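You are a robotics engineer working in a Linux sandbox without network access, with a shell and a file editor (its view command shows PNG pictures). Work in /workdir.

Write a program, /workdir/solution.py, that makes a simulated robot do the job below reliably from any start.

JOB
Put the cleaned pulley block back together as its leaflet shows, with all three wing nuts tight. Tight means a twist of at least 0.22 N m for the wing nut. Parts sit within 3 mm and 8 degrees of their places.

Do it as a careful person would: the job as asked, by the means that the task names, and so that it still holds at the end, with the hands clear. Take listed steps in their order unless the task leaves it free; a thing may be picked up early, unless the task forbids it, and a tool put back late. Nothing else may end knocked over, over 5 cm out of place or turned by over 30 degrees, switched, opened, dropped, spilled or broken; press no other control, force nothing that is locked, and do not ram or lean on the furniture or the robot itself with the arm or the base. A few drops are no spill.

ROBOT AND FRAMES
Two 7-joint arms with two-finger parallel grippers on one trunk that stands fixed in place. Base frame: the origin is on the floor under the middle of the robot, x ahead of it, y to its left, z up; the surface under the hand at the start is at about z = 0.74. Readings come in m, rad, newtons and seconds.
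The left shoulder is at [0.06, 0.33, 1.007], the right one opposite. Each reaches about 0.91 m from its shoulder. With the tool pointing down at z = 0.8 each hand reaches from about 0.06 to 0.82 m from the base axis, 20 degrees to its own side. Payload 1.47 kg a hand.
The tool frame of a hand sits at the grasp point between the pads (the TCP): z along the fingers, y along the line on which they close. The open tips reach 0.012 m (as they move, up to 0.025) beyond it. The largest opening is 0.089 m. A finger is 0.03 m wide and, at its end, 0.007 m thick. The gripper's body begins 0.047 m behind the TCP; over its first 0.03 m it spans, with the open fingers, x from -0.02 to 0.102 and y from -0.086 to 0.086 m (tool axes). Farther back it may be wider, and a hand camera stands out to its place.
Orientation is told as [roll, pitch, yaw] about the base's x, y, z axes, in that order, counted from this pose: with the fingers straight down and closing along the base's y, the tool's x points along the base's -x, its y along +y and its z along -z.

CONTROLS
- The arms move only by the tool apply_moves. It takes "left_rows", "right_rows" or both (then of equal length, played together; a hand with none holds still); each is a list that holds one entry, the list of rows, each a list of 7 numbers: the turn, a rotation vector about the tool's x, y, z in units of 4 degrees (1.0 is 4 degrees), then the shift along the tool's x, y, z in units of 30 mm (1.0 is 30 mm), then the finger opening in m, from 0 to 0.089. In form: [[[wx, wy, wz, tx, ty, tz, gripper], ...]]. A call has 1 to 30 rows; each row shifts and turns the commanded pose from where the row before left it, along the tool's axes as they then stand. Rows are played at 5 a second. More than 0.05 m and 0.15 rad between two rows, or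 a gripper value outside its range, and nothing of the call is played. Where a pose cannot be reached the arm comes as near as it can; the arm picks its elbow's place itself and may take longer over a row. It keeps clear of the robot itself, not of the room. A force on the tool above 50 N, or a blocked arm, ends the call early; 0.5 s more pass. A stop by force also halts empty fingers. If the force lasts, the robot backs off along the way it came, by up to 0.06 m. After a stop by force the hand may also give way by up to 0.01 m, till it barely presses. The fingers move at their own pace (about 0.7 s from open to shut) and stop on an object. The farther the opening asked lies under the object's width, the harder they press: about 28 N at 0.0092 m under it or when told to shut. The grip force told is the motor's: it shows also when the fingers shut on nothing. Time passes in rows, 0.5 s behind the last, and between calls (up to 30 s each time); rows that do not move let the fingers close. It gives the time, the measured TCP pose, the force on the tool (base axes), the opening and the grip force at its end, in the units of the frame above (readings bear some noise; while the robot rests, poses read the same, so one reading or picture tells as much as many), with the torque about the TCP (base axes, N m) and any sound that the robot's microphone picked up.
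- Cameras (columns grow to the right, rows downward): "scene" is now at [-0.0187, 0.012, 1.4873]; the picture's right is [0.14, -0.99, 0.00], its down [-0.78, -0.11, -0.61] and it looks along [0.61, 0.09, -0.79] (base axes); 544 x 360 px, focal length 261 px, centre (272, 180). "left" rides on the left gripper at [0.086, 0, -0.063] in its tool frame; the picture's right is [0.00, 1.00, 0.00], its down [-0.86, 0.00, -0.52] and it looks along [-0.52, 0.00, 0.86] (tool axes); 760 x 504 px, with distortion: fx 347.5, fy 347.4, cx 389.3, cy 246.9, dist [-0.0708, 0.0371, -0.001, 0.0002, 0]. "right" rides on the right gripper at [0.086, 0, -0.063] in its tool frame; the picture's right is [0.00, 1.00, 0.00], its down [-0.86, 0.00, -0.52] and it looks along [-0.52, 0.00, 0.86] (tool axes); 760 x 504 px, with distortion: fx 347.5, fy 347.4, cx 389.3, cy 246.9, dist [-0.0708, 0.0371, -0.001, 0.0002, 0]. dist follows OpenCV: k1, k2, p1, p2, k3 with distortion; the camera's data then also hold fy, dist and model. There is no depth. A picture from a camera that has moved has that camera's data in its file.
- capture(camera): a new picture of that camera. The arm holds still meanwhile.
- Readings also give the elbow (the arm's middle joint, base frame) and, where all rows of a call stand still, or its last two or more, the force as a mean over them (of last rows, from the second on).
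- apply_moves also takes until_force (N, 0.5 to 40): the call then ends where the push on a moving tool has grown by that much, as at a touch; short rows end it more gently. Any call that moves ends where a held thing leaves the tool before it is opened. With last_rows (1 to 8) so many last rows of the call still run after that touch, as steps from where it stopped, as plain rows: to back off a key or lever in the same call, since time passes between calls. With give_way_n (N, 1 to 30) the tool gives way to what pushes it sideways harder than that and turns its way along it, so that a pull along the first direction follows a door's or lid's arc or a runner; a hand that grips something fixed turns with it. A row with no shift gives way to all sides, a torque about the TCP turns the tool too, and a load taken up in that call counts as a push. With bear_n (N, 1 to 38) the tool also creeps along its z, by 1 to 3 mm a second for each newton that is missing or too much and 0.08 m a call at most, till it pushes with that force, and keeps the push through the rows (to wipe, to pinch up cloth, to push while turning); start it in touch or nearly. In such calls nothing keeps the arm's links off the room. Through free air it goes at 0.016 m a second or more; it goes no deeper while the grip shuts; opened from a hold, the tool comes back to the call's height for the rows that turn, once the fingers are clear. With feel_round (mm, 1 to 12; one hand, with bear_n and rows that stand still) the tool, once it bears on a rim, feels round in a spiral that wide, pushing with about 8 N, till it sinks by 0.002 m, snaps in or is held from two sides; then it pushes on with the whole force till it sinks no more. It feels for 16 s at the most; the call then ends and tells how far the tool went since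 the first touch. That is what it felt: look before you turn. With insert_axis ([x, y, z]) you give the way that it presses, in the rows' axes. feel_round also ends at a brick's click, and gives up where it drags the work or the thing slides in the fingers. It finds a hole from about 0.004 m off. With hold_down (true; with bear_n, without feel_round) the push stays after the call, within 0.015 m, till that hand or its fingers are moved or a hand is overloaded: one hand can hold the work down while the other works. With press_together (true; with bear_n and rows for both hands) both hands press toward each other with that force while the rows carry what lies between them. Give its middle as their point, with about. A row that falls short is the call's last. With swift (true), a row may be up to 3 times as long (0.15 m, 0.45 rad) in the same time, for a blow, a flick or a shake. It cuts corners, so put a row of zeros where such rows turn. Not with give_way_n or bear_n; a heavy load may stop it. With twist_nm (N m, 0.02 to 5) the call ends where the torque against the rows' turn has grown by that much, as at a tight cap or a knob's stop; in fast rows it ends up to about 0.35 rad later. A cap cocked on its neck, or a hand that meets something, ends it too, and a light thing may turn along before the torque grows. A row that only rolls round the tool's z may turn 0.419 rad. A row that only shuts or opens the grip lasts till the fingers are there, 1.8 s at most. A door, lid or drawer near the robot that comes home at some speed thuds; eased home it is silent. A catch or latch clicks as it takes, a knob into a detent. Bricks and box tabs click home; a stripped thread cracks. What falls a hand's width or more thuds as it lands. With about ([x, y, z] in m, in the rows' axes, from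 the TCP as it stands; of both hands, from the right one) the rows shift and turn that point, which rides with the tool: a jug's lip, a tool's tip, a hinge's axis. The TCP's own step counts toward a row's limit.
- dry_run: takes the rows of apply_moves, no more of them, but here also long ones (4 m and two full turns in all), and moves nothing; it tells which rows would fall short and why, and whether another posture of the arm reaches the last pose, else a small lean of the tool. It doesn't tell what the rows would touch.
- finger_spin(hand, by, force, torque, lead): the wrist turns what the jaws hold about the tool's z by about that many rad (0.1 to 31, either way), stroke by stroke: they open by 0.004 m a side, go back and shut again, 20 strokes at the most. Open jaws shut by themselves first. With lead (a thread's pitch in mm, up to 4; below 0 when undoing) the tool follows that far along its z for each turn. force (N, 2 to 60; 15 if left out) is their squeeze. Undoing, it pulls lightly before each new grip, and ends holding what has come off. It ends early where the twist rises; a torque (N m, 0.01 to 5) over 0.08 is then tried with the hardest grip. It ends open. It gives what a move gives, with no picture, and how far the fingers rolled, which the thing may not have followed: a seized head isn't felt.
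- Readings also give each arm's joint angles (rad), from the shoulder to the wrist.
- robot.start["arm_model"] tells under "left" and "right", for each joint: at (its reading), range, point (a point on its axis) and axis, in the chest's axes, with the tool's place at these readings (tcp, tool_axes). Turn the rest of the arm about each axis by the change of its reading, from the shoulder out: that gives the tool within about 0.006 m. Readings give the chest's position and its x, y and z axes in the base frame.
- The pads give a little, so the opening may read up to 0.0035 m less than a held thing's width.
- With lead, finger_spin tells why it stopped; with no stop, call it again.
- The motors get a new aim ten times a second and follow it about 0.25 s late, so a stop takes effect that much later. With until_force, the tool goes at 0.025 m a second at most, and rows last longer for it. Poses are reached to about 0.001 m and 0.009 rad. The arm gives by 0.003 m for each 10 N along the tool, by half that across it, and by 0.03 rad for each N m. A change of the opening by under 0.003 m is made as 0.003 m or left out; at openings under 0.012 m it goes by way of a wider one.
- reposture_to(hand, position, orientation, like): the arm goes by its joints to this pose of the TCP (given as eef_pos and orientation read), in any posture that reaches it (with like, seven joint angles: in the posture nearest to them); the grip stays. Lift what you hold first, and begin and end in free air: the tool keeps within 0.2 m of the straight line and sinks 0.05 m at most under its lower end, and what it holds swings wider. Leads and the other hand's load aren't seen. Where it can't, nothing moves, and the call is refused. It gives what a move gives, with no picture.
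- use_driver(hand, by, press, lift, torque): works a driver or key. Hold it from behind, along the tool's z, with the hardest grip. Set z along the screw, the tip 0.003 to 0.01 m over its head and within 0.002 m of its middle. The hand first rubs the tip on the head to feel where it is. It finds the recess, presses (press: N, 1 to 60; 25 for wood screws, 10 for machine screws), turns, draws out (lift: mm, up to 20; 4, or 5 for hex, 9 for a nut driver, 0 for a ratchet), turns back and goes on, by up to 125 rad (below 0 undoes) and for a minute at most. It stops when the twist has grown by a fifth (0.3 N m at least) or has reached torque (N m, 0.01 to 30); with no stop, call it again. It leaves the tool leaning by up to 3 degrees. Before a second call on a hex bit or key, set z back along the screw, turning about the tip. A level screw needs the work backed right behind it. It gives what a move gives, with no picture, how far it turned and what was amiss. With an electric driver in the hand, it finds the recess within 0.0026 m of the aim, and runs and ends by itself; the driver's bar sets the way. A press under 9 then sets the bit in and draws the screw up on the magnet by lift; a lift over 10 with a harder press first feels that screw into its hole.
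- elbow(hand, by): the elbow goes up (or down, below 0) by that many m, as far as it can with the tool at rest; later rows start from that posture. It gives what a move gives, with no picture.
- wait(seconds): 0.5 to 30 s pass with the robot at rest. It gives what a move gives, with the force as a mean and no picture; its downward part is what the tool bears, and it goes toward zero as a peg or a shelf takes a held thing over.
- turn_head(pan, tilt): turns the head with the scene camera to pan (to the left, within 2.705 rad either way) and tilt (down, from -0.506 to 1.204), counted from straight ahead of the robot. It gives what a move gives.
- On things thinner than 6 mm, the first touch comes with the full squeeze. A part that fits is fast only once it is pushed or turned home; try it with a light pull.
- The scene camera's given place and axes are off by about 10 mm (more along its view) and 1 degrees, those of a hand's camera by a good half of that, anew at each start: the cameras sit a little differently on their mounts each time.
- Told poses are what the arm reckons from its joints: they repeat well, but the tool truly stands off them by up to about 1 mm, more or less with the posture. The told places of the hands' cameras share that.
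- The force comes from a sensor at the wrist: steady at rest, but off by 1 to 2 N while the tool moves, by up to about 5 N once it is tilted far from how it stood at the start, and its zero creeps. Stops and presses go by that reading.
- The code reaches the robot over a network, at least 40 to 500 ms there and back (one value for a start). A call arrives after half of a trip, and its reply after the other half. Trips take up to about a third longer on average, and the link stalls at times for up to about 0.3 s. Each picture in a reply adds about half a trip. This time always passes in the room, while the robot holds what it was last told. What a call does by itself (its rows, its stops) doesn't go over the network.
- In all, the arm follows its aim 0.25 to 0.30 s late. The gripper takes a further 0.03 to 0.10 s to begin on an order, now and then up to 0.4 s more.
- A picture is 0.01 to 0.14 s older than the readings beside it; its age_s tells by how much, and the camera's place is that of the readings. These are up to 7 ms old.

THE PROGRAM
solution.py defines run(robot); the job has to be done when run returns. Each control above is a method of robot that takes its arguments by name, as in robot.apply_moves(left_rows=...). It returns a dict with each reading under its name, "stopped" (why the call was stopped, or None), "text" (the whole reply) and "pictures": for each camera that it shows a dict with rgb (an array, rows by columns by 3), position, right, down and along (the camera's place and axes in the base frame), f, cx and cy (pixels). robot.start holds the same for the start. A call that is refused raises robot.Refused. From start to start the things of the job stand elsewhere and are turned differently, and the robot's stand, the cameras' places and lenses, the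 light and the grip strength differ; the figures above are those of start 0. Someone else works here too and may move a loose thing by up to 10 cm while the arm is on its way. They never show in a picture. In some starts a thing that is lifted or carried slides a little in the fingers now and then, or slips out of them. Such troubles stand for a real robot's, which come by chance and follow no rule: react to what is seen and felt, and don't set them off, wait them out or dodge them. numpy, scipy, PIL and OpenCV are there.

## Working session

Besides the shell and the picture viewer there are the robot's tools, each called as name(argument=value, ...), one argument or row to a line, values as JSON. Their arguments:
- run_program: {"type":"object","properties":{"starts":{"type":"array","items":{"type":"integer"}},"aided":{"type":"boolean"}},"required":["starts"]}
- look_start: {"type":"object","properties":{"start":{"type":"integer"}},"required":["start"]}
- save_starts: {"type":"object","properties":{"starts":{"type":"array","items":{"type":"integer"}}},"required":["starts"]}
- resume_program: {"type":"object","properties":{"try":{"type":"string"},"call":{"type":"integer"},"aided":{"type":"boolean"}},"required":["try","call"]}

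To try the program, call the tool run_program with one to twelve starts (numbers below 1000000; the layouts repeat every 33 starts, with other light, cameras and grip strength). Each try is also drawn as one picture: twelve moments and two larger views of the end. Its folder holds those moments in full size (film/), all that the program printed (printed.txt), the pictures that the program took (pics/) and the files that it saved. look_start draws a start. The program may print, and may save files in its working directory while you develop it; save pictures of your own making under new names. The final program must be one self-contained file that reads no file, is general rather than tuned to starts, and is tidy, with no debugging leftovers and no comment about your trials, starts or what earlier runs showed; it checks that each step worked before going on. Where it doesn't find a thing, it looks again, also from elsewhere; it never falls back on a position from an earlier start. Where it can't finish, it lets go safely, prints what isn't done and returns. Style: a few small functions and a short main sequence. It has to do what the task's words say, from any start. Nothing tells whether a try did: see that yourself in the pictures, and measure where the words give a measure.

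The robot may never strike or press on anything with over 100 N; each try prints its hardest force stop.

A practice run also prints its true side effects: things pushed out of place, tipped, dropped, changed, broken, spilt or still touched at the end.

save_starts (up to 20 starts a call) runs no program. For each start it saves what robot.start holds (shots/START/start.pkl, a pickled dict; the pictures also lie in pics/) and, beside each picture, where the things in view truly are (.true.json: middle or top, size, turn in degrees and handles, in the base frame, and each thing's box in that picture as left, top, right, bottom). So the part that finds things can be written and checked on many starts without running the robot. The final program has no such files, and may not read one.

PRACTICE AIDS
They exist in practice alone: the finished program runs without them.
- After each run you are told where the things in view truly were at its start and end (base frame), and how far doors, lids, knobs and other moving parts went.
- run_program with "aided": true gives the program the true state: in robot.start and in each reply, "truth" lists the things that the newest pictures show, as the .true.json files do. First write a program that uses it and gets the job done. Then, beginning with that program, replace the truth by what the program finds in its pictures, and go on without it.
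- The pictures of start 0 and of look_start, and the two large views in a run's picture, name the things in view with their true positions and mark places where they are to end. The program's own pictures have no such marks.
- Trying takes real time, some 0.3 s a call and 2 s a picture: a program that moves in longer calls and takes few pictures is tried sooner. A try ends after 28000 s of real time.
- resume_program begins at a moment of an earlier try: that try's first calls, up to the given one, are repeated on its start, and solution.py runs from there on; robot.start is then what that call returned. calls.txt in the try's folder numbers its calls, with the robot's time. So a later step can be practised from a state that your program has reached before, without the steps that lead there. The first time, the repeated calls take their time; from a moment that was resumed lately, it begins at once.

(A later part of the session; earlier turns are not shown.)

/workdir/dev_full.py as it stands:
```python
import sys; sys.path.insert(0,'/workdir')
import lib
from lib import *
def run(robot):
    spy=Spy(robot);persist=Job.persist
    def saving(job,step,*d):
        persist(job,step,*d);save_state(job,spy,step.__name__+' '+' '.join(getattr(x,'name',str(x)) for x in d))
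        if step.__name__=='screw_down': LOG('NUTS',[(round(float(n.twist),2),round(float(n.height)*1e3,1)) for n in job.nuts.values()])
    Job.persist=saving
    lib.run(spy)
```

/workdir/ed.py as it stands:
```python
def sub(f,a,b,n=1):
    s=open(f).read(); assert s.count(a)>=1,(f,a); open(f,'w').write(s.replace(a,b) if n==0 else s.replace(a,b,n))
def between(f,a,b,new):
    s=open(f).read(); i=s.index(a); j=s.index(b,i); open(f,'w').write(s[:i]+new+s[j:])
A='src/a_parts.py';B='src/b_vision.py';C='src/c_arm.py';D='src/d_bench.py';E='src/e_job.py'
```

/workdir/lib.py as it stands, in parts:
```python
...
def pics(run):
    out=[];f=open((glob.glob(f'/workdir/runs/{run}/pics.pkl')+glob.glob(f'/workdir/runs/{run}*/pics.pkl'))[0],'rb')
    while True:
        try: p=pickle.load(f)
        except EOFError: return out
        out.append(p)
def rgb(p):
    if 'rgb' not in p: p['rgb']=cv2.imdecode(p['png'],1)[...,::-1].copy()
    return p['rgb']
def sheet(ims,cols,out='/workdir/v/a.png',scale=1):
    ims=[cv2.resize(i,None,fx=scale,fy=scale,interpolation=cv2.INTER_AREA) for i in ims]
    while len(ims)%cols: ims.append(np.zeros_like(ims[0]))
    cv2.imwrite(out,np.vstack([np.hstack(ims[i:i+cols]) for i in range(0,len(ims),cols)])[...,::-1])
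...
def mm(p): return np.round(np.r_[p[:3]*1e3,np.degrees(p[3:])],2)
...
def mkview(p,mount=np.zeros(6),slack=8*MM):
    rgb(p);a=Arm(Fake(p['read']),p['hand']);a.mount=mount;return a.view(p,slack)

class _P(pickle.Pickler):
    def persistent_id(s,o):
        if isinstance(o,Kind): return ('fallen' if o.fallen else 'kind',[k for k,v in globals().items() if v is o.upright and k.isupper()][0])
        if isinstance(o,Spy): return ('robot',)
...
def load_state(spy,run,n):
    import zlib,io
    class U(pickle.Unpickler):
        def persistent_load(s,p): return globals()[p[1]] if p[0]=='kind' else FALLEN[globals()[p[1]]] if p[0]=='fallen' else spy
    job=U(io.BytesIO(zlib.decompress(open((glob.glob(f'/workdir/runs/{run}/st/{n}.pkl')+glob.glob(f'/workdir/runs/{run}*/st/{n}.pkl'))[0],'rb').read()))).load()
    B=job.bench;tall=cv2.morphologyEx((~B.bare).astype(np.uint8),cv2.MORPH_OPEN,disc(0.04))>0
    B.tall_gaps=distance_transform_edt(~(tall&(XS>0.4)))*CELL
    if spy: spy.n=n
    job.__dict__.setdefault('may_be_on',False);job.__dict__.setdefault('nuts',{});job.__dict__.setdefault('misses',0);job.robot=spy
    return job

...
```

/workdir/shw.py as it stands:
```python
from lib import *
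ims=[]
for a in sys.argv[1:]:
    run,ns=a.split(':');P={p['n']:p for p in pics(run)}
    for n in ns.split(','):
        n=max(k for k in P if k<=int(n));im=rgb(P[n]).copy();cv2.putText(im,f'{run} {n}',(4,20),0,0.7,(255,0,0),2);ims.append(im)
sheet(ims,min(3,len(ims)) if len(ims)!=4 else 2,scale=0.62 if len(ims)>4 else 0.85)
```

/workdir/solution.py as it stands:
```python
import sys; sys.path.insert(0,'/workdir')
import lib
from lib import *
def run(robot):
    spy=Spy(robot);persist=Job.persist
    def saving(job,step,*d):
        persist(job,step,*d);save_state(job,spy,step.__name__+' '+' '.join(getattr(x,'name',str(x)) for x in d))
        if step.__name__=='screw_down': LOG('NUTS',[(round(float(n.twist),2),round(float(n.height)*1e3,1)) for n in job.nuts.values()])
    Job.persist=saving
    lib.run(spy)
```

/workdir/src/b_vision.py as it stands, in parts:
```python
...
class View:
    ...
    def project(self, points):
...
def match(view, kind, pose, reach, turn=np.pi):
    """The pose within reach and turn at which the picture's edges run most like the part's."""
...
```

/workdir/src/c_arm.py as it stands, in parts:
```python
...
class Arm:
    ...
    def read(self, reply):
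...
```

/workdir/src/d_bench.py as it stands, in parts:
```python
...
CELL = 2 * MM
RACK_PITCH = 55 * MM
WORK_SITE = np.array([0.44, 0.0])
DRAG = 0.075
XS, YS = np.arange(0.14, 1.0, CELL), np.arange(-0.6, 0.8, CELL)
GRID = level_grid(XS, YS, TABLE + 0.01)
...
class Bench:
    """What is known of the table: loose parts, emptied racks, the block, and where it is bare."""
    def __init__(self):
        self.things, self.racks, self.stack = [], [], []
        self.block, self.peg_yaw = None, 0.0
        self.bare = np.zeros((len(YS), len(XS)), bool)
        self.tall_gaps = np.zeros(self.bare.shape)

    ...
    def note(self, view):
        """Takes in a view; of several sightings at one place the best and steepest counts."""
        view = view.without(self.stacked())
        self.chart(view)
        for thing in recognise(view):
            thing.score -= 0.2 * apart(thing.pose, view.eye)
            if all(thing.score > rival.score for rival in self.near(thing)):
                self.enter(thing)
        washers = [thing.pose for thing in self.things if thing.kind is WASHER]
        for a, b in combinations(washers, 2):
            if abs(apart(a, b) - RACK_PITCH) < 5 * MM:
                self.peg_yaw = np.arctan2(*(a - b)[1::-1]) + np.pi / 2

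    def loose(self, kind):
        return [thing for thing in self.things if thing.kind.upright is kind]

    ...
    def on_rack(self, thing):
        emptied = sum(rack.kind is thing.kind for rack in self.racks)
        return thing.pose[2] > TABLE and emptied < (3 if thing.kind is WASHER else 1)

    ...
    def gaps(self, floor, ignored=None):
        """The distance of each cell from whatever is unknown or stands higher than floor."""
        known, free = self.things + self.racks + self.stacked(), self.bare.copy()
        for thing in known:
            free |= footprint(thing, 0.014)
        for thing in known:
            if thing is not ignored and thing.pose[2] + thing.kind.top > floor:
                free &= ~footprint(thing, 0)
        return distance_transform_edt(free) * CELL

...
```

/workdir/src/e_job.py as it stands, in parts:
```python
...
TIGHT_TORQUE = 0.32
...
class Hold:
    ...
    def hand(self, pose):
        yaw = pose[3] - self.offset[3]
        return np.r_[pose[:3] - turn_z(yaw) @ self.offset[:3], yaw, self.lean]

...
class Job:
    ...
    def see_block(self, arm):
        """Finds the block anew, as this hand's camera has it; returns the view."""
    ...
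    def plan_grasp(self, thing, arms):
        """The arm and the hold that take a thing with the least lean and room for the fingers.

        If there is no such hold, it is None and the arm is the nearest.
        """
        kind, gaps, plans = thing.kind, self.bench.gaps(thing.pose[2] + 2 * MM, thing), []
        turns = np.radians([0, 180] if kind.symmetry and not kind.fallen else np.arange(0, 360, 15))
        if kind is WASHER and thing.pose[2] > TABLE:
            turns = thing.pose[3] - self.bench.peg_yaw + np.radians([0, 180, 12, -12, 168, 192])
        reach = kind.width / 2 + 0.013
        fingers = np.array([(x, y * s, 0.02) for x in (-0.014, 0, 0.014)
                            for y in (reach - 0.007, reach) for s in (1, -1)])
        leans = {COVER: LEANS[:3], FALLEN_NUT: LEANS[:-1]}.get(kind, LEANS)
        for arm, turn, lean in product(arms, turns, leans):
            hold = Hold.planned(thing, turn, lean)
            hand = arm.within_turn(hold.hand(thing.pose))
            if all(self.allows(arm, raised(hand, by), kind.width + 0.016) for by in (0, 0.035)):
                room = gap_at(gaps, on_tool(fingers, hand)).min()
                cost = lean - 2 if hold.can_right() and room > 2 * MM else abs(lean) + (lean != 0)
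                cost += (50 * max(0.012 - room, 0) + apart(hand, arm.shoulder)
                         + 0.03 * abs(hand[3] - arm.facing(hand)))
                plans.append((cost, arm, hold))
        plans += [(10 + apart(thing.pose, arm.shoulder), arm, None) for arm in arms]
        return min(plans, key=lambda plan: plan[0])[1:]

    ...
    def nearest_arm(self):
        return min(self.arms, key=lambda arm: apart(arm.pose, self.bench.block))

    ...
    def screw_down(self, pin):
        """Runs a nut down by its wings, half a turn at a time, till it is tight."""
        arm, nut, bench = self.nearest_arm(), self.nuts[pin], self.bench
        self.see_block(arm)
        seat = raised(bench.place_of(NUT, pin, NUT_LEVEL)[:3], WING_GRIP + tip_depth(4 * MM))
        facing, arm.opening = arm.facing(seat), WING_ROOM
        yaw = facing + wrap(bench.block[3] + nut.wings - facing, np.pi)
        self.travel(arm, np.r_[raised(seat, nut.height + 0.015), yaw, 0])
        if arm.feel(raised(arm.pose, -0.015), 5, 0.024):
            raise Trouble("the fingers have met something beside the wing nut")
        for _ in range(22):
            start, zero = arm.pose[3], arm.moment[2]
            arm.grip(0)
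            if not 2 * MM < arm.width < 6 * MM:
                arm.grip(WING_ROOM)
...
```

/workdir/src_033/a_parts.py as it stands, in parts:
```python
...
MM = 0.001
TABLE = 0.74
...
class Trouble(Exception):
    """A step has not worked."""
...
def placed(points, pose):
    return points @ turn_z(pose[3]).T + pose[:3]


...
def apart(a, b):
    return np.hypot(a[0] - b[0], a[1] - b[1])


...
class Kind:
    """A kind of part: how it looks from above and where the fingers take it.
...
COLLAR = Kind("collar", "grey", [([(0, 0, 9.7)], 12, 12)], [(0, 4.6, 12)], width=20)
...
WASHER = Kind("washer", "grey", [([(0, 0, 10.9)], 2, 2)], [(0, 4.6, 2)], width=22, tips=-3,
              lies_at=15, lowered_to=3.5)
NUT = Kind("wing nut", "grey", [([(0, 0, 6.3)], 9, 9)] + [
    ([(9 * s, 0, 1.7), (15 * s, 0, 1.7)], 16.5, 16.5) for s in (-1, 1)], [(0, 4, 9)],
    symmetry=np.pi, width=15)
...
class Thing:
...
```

```bash
cd /workdir && python - <<'E'
import glob,re
out=[]
for f in sorted(glob.glob('runs/03[13]*/log.txt')):
    L=[l.strip() for l in open(f) if not re.match(r'\[\d+\]    ',l)];cur=[]
    for l in L:
        if ' stroke ' in l: cur.append(float(l.split()[2]))
        if 'STATE screw_down' in l:
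            if len(cur)>4: out.append((len(cur),sum(c==0 for c in cur)))
            cur=[]
print(out)
E
for f in runs/03[13]*/log.txt; do echo $f $(grep TROUBLE $f | sed 's/.*TROUBLE//' | sort | uniq -c | tr -s ' ' | tr '\n' ';'); done | cut -c1-330
```

```text
[(12, 0), (12, 1), (12, 0), (11, 0), (11, 0), (11, 1), (12, 1), (11, 1), (12, 0), (11, 1), (11, 0), (11, 0), (11, 1), (12, 1), (12, 0), (12, 0), (12, 0), (11, 1), (11, 0), (11, 1), (11, 1), (11, 0), (12, 1), (11, 0), (11, 0), (11, 1), (11, 1), (12, 0), (11, 1), (11, 0), (11, 1), (11, 1), (11, 0), (12, 0), (11, 1), (11, 1), (11, 0), (11, 1), (11, 0), (12, 0), (11, 1), (11, 0), (12, 0), (11, 0), (11, 1)]
runs/031_start135/log.txt 1 the jaws have not closed on the cover plate; 1 the left arm has not got where it was sent; 3 the right arm has not got where it was sent; 1 the spacer has been moved;
runs/031_start139/log.txt 12 the right arm has not got where it was sent;
runs/031_start146/log.txt 1 the left arm has not got where it was sent;
runs/031_start153/log.txt 1 the collar has been moved;
runs/031_start154/log.txt
runs/031_start161/log.txt 1 the collar has been moved;
runs/031_start163/log.txt
runs/031_start174/log.txt 1 the wing nut has been moved;
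runs/031_start178/log.txt 1 no cheek plate is to be seen; 12 no sheave is to be seen; 1 the collar has been moved;
runs/031_start189/log.txt 12 no cover plate is to be seen;
runs/033_start139/log.txt 1 the collar has been moved; 3 the fingers have met something over the wing nut;
runs/033_start178/log.txt 11 no cheek plate is to be seen; 1 the left arm has not got where it was sent;
runs/033_start189/log.txt
runs/033_start215/log.txt
runs/033_start216/log.txt 1 the left arm has not got where it was sent; 1 the right arm has not got where it was sent; 1 the spacer has been moved;
runs/033_start217/log.txt 1 the left arm has not got where it was sent;
runs/033_start218/log.txt
runs/033_start221/log.txt 1 the collar has been moved; 1 the middle plate has not gone down its pin;
runs/033_start223/log.txt
runs/033_start224/log.txt 11 no hand reaches the collar; 1 the right arm has not got where it was sent;
```

```bash
cd /workdir && ./lg 033_start139 | grep -v locate | grep -B2 -A3 'met something' | cut -c1-170; echo; ./lg 033_start221 | grep -v locate | grep -B8 -A10 'not gone' | cut -c1-170; echo;  ./lg 033_start216 | grep -v locate | grep -B2 -A4 'not got' | cut -c1-170
```

```text
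[343] hover wing nut True right 0.0 0.0 0.64 [ 3.6   0.    0.   -3.11]
[344] touch [0.19 1.3  4.61 0.12 0.  ]
[344] TROUBLE the fingers have met something over the wing nut
[349] drag [180.   0.] [ 0.37  0.44 14.77 -0.01  0.11] [-0.8  0.5 -0.3]
[350] dragged None [-70.93   0.14  -0.23   0.05   0.11] [2.5 1.2 5.4]
[354] block right [0.15 0.29 0.   0.22] 0.87 0.78 0.77
--
[362] hover wing nut True right 0.0 0.0 0.65 [3.   0.   0.   3.11]
[363] touch [ 0.33 -0.16  4.98 -0.07  0.23]
[363] TROUBLE the fingers have met something over the wing nut
[368] drag [180.   0.] [ 0.39 -0.59 17.34 -0.01  0.17] [-0.8  0.4  0.3]
[369] dragged None [-71.91  -0.39  -0.26  -0.18   0.11] [ 1.3 -0.4  4. ]
[373] block right [-0.12 -0.07  0.   -0.14] 0.85 0.77 0.75
--
[384] hover wing nut True right 0.0 0.0 0.54 [ 1.2  -0.6   0.    3.11]
[385] touch [0.91 0.14 4.79 0.07 0.  ]
[385] TROUBLE the fingers have met something over the wing nut
[390] drag [180.   0.] [ 0.05 -0.34 17.14 -0.18  0.  ] [-1.6  0.3 -0.2]
[391] dragged None [-71.85  -0.34  -0.16  -0.3    0.11] [1.7 0.  5.7]
[395] block right [ 0.04 -0.11  0.   -0.12] 0.87 0.82 0.75

[164] block right [ 0.37 -0.31  0.   -0.2 ] 0.97 0.94 0.92
[168] hover middle plate False right 0.0 0.0 0.99 [0. 2. 0. 0.]
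[170] gripped 0.0596 [ 0.2   0.29  0.22  0.05 -0.11]
[173] seat middle plate 4.5 True [ 0.08 -0.56 25.    0.24  0.11] [ 0.2  0.7 -0.4]
[174] seat middle plate 9 True [ 1.28  0.54 26.    0.18  0.17] [ 0.5  0.2 -0.6]
[176] felt round [-1.92 -2.96 20.8   0.12  0.29] [4.1 2.4 1.7]
[177] seat middle plate 4.5 True [-2.12 -2.96 20.8   0.06  0.4 ] [ 3.3  1.2 -0.8]
[179] felt round [ 0.98 -2.96 20.5   0.29  0.  ] [1.  3.2 2. ]
[180] TROUBLE the middle plate has not gone down its pin
[183] put down middle plate True [ 330.83  107.35  742.1  -142.32]
[187] block right [ 0.   -4.87  0.    1.14] 0.97 0.98 0.96
[187] on middle plate 0.23 [  2.    -2.     0.   -16.67]
[190] block left [-0.3   0.64  0.    0.2 ] 0.93 0.92 0.93
[194] hover middle plate False left 0.0 0.0 0.99 [0. 0. 0. 0.]
[196] gripped 0.0596 [ 0.56 -1.05 -0.3  -0.03  0.  ]
[199] seat middle plate 4.5 True [ 0.34 -0.24  0.1   0.12  0.11] [-0.3  0.1  0. ]
[204] block left [0.04 0.02 0.   0.11] 0.89 0.8 0.79
[204] on middle plate 0.75 [ 2.    0.    0.   -1.85]
[204] STATE fit middle plate 0 23 t 497.1

[153] hover hook False left 0.0 180.0 0.93 [0. 0. 0. 0.]
[155] gripped 0.0241 [-0.32 -0.35 -0.24  0.02 -0.17]
[156] TROUBLE the left arm has not got where it was sent
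[160] block left [ 0.18 -0.43  0.   -0.01] 0.96 0.92 0.89
[164] hover hook False left 0.0 180.0 0.94 [0. 0. 0. 0.]
[166] gripped 0.0241 [-0.18  0.07 -0.28  0.03  0.17]
[170] seat hook 4.5 True [ 0.7  -0.34 -0.   -0.14  0.17] [-0.1 -0.4  0.6]
--
[271] hover cover plate False right 0.0 180.0 0.97 [0.   1.72 0.   0.  ]
[273] gripped 0.0595 [ 0.34 -0.41 -0.07 -0.23 -0.11]
[274] TROUBLE the right arm has not got where it was sent
[278] block right [ 0.12 -0.24  0.   -0.04] 0.86 0.71 0.71
[282] search cover plate [504.47 -99.6  740.  ] [ 543.11 -134.81  740.     16.1 ] 1
[286] hover cover plate False right 0.0 180.0 0.97 [0. 0. 0. 0.]
[288] gripped 0.0595 [ 1.55 -0.91 -0.53 -0.09  0.11]
```

```bash
cd /workdir && ./lg 033_start139 | awk -F'[][]' '$2>=325 && $2<=415' | cut -c1-150 | grep -v -e 'block' | head -70; python shw.py 033_start139:339,341,343,360,362,384
```

```text
[326] on washer 0.82 [ 0.6 -1.2  0.   0. ]
[326] STATE fit washer -1 50 t 738.2
[331] locate wing nut True 0.74 0.37 0.24 [741.24 -57.28 740.   -44.16] True
[331] locate wing nut False 0.74 0.94 0.85 [748.73 -64.17 740.    74.65] True
[333] drag [180.  25.] [-0.63  0.43 10.52 -0.21 -0.02] [-1.1  0.4 -0.6]
[334] dragged None [-64.93   0.73   1.42  -0.32   0.73] [2.2 0.9 4.4]
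[340] locate wing nut True 0.74 0.82 0.62 [699.48 -63.64 740.    -1.09] True
[340] locate wing nut False 0.74 0.29 0.18 [691.08 -49.7  740.   -17.19] True
[343] hover wing nut True right 0.0 0.0 0.64 [ 3.6   0.    0.   -3.11]
[344] touch [0.19 1.3  4.61 0.12 0.  ]
[344] TROUBLE the fingers have met something over the wing nut
[347] locate wing nut True 0.74 0.82 0.67 [698.5  -63.65 740.     1.13] True
[347] locate wing nut False 0.74 0.3 0.18 [690.03 -50.75 740.   -26.5 ] True
[349] drag [180.   0.] [ 0.37  0.44 14.77 -0.01  0.11] [-0.8  0.5 -0.3]
[350] dragged None [-70.93   0.14  -0.23   0.05   0.11] [2.5 1.2 5.4]
[356] locate wing nut True 0.74 0.17 0.0 [638.07 -74.06 740.    34.18] True
[356] locate wing nut False 0.74 0.15 0.0 [645.87 -52.46 740.   -89.55] True
[358] locate wing nut True 0.74 0.76 0.5 [695.5  -62.98 740.     3.24] True
[358] locate wing nut False 0.74 0.36 0.25 [685.   -49.7  740.   -17.73] True
[358] search wing nut [635.07 -63.86 740.  ] [695.5  -62.98 740.     3.24] 1
[360] locate wing nut True 0.74 0.79 0.71 [695.75 -62.75 740.     5.4 ] True
[360] locate wing nut False 0.74 0.36 0.21 [687.27 -49.2  740.   -19.05] True
[362] hover wing nut True right 0.0 0.0 0.65 [3.   0.   0.   3.11]
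[363] touch [ 0.33 -0.16  4.98 -0.07  0.23]
[363] TROUBLE the fingers have met something over the wing nut
[366] locate wing nut True 0.74 0.79 0.71 [695.61 -62.69 740.     5.39] True
[366] locate wing nut False 0.74 0.35 0.21 [687.14 -48.74 740.   -18.99] True
[368] drag [180.   0.] [ 0.39 -0.59 17.34 -0.01  0.17] [-0.8  0.4  0.3]
[369] dragged None [-71.91  -0.39  -0.26  -0.18   0.11] [ 1.3 -0.4  4. ]
[378] locate wing nut True 0.74 0.22 0.0 [638.69 -44.99 740.   -31.08] True
[378] locate wing nut False 0.74 0.16 0.0 [641.69 -57.59 740.    71.02] True
[380] locate wing nut True 0.74 0.77 0.54 [ 684.78  -60.84  740.   -172.03] True
[380] locate wing nut False 0.74 0.38 0.22 [675.7  -61.93 740.   -63.18] True
[380] search wing nut [632.09 -62.39 740.  ] [ 684.78  -60.84  740.   -172.03] 1
[382] locate wing nut True 0.74 0.71 0.61 [ 684.6   -61.13  740.   -175.85] True
[382] locate wing nut False 0.74 0.34 0.21 [676.57 -58.48 740.    60.81] True
[384] hover wing nut True right 0.0 0.0 0.54 [ 1.2  -0.6   0.    3.11]
[385] touch [0.91 0.14 4.79 0.07 0.  ]
[385] TROUBLE the fingers have met something over the wing nut
[388] locate wing nut True 0.74 0.72 0.59 [ 684.61  -60.88  740.   -175.74] True
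[388] locate wing nut False 0.74 0.35 0.21 [677.14 -64.65 740.   -52.36] True
[390] drag [180.   0.] [ 0.05 -0.34 17.14 -0.18  0.  ] [-1.6  0.3 -0.2]
[391] dragged None [-71.85  -0.34  -0.16  -0.3    0.11] [1.7 0.  5.7]
[397] locate wing nut True 0.74 0.16 0.0 [ 603.55  -47.74  740.   -133.62] True
[397] locate wing nut False 0.74 0.14 0.0 [598.75 -67.54 740.   -67.93] True
[399] locate wing nut True 0.74 0.41 0.22 [670.45 -57.84 740.   176.45] True
[399] locate wing nut False 0.74 0.89 0.83 [665.98 -61.98 740.   -84.6 ] True
[399] search wing nut [604.15 -60.34 740.  ] [665.98 -61.98 740.   -84.6 ] 1
[401] locate wing nut True 0.74 0.42 0.25 [675.18 -53.57 740.   139.42] True
[401] locate wing nut False 0.74 0.93 0.79 [665.38 -61.8  740.   -84.9 ] True
[403] hover wing nut False right 0.0 0.0 0.87 [0.  0.6 0.  0. ]
[405] gripped 0.015 [-0.84  0.24 -1.    0.22  0.  ]
[408] seat wing nut 4.5 True [ 0.29  0.16  7.3   0.03 -0.11] [-1.7  0.2 -0.3]
[409] started None [ 350.44   47.83  824.8  -217.62   -0.06] [-2.1 -0.5  2.2] [-0.05 -0.18  0.01]
[413] STATE start_nut 1 t 968.8
```

View /workdir/v/a.png

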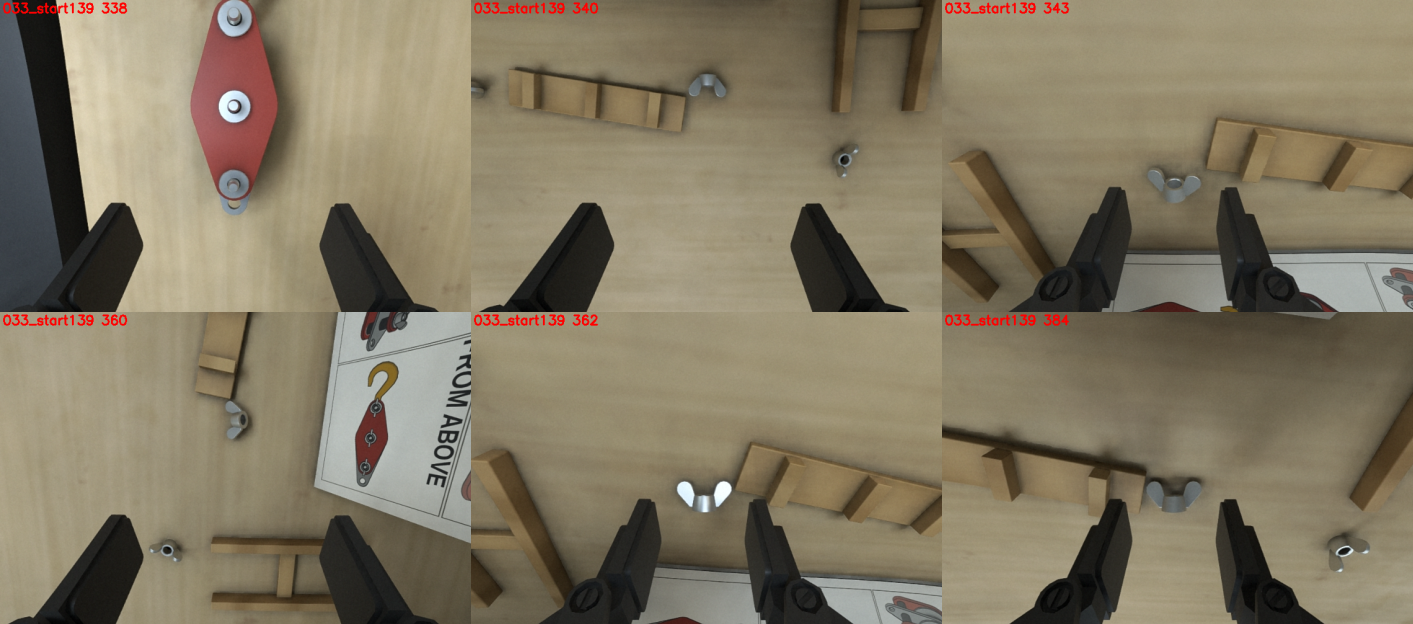

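```bash
cd /workdir && python - <<'E'
from ed import *
sub(D,'''RACK_PITCH = 55 * MM
''','''RACK_PITCH = 55 * MM
RACK_BOARD = Kind("board of the washers' rack", "wood",
                  [([(x, y, 1) for x in (-53, 53) for y in (-16, 16)], 0, 5)])
''')
sub(D,'''        self.things, self.racks, self.stack = [], [], []
''','''        self.things, self.racks, self.boards, self.stack = [], [], [], []
''')
between(D,'''        washers = [thing.pose for thing''','''    def loose(''','''        washers = [thing.pose for thing in self.things if thing.kind is WASHER and self.on_rack(thing)]
        for a, b in combinations(washers, 2):
            if abs(apart(a, b) - RACK_PITCH) < 5 * MM:
                pose = np.r_[(a + b)[:2] / 2, TABLE, np.arctan2(*(a - b)[1::-1])]
                self.boards = [board for board in self.boards if apart(board.pose, pose) > 0.03]
                self.boards.append(Thing(RACK_BOARD, pose))

''')
sub(D,'''        self.block, self.peg_yaw = None, 0.0
''','''        self.block = None
''')
sub(D,'''        for thing in known:
            if thing is not ignored and''','''        for thing in known + self.boards:
            if thing is not ignored and''')
sub(E,'''        if kind is WASHER and thing.pose[2] > TABLE:
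            turns = thing.pose[3] - self.bench.peg_yaw + np.radians([0, 180, 12, -12, 168, 192])
''','''        if kind is WASHER and thing.pose[2] > TABLE:
            row = self.bench.boards[-1].pose[3] if self.bench.boards else np.pi / 2
            turns = thing.pose[3] - row + np.radians([90, -90, 78, -78, 102, -102])
''')
sub(E,'''        arm, nut, bench = self.nearest_arm(), self.nuts[pin], self.bench
        self.see_block(arm)
''','''        arm, nut, bench = self.nearest_arm(), self.nuts[pin], self.bench
        if nut.twist >= TIGHT_TORQUE and nut.height > 2 * MM:
            raise Trouble("the wing nut binds before it is down")
        self.see_block(arm)
''')
s=open('lib.py').read()
s=s.replace("    job.__dict__.setdefault('may_be_on'","    B.__dict__.setdefault('boards',[])\n    job.__dict__.setdefault('may_be_on'")
s=s.replace("""        if isinstance(o,Kind): return""","""        if isinstance(o,Kind): return""")
open('lib.py','w').write(s)
E
cat > t2.py <<'E'
from lib import *
import lib
job=load_state(None,'033_start139',326);B=job.bench
for t in B.loose(NUT):
    a,h=job.plan_grasp(t,job.arms);print(mm(t.pose),a.side,h and (np.degrees(h.lean),np.degrees(h.offset[3])))
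P={p['n']:p for p in pics('033_start139')}
B2=Bench()
for n in sorted(P):
    if n<25: B2.note(mkview(P[n],job.arms[P[n]['hand']=='right'].mount))
print([mm(b.pose) for b in B2.boards])
v=mkview(P[340],job.arms[1].mount);im=rgb(P[340]).copy()
for b in B2.boards:
    for q in v.project(placed(np.c_[b.kind.outlines[0][0],np.full(len(b.kind.outlines[0][0]),.005)],b.pose)): cv2.circle(im,tuple(q.round().astype(int)),1,(0,255,0),-1)
sheet([im],1)
job=load_state(None,'033_start224',180);B=job.bench
for t in B.loose(COLLAR):
    a,h=job.plan_grasp(t,job.arms);print(mm(t.pose),a.side,h and (np.degrees(h.lean),np.degrees(h.offset[3])))
E
python t2.py
```

```text
[699.59 150.99 740.    89.55] left (np.float64(0.0), np.float64(0.0))
[ 637.69 -193.19  740.    -18.53] right (np.float64(0.0), np.float64(180.0))
[748.56 -63.62 740.    74.11] right (np.float64(35.0), np.float64(180.0))
[array([685.97,   9.56, 740.  , -98.98]), array([694.38,  63.63, 740.  ,  81.29])]
[818.16 -70.61 740.     0.  ] right None
```

View /workdir/v/a.png

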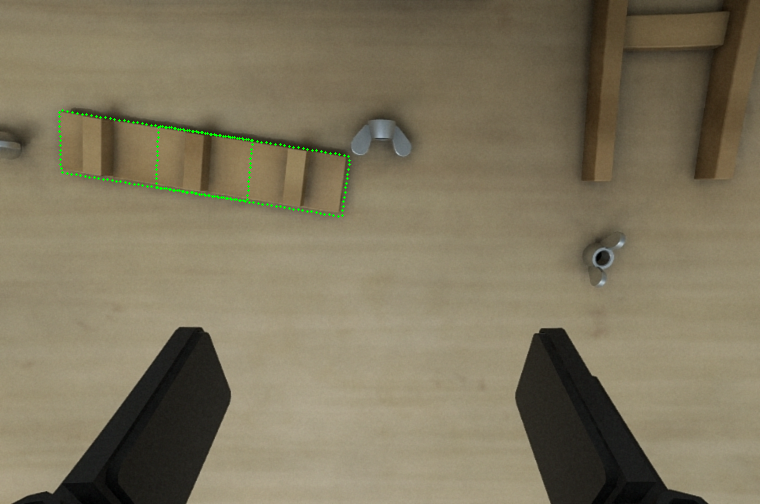

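```bash
cd /workdir && cat > t2.py <<'E'
from lib import *
job=load_state(None,'033_start224',180);B=job.bench
t=B.loose(COLLAR)[0];t.pose[:2]=.8248,-.0844
a,h=job.plan_grasp(t,job.arms);print(mm(t.pose),a.side,h and (np.degrees(h.lean),np.degrees(h.offset[3]),mm(h.hand(t.pose))))
E
python t2.py; cp dev_full.py solution.py
```

```text
[824.8 -84.4 740.    0. ] right (np.float64(45.0), np.float64(119.99999999999999), array([ 819.98,  -92.75,  767.28, -120.  ,   45.  ]))
```

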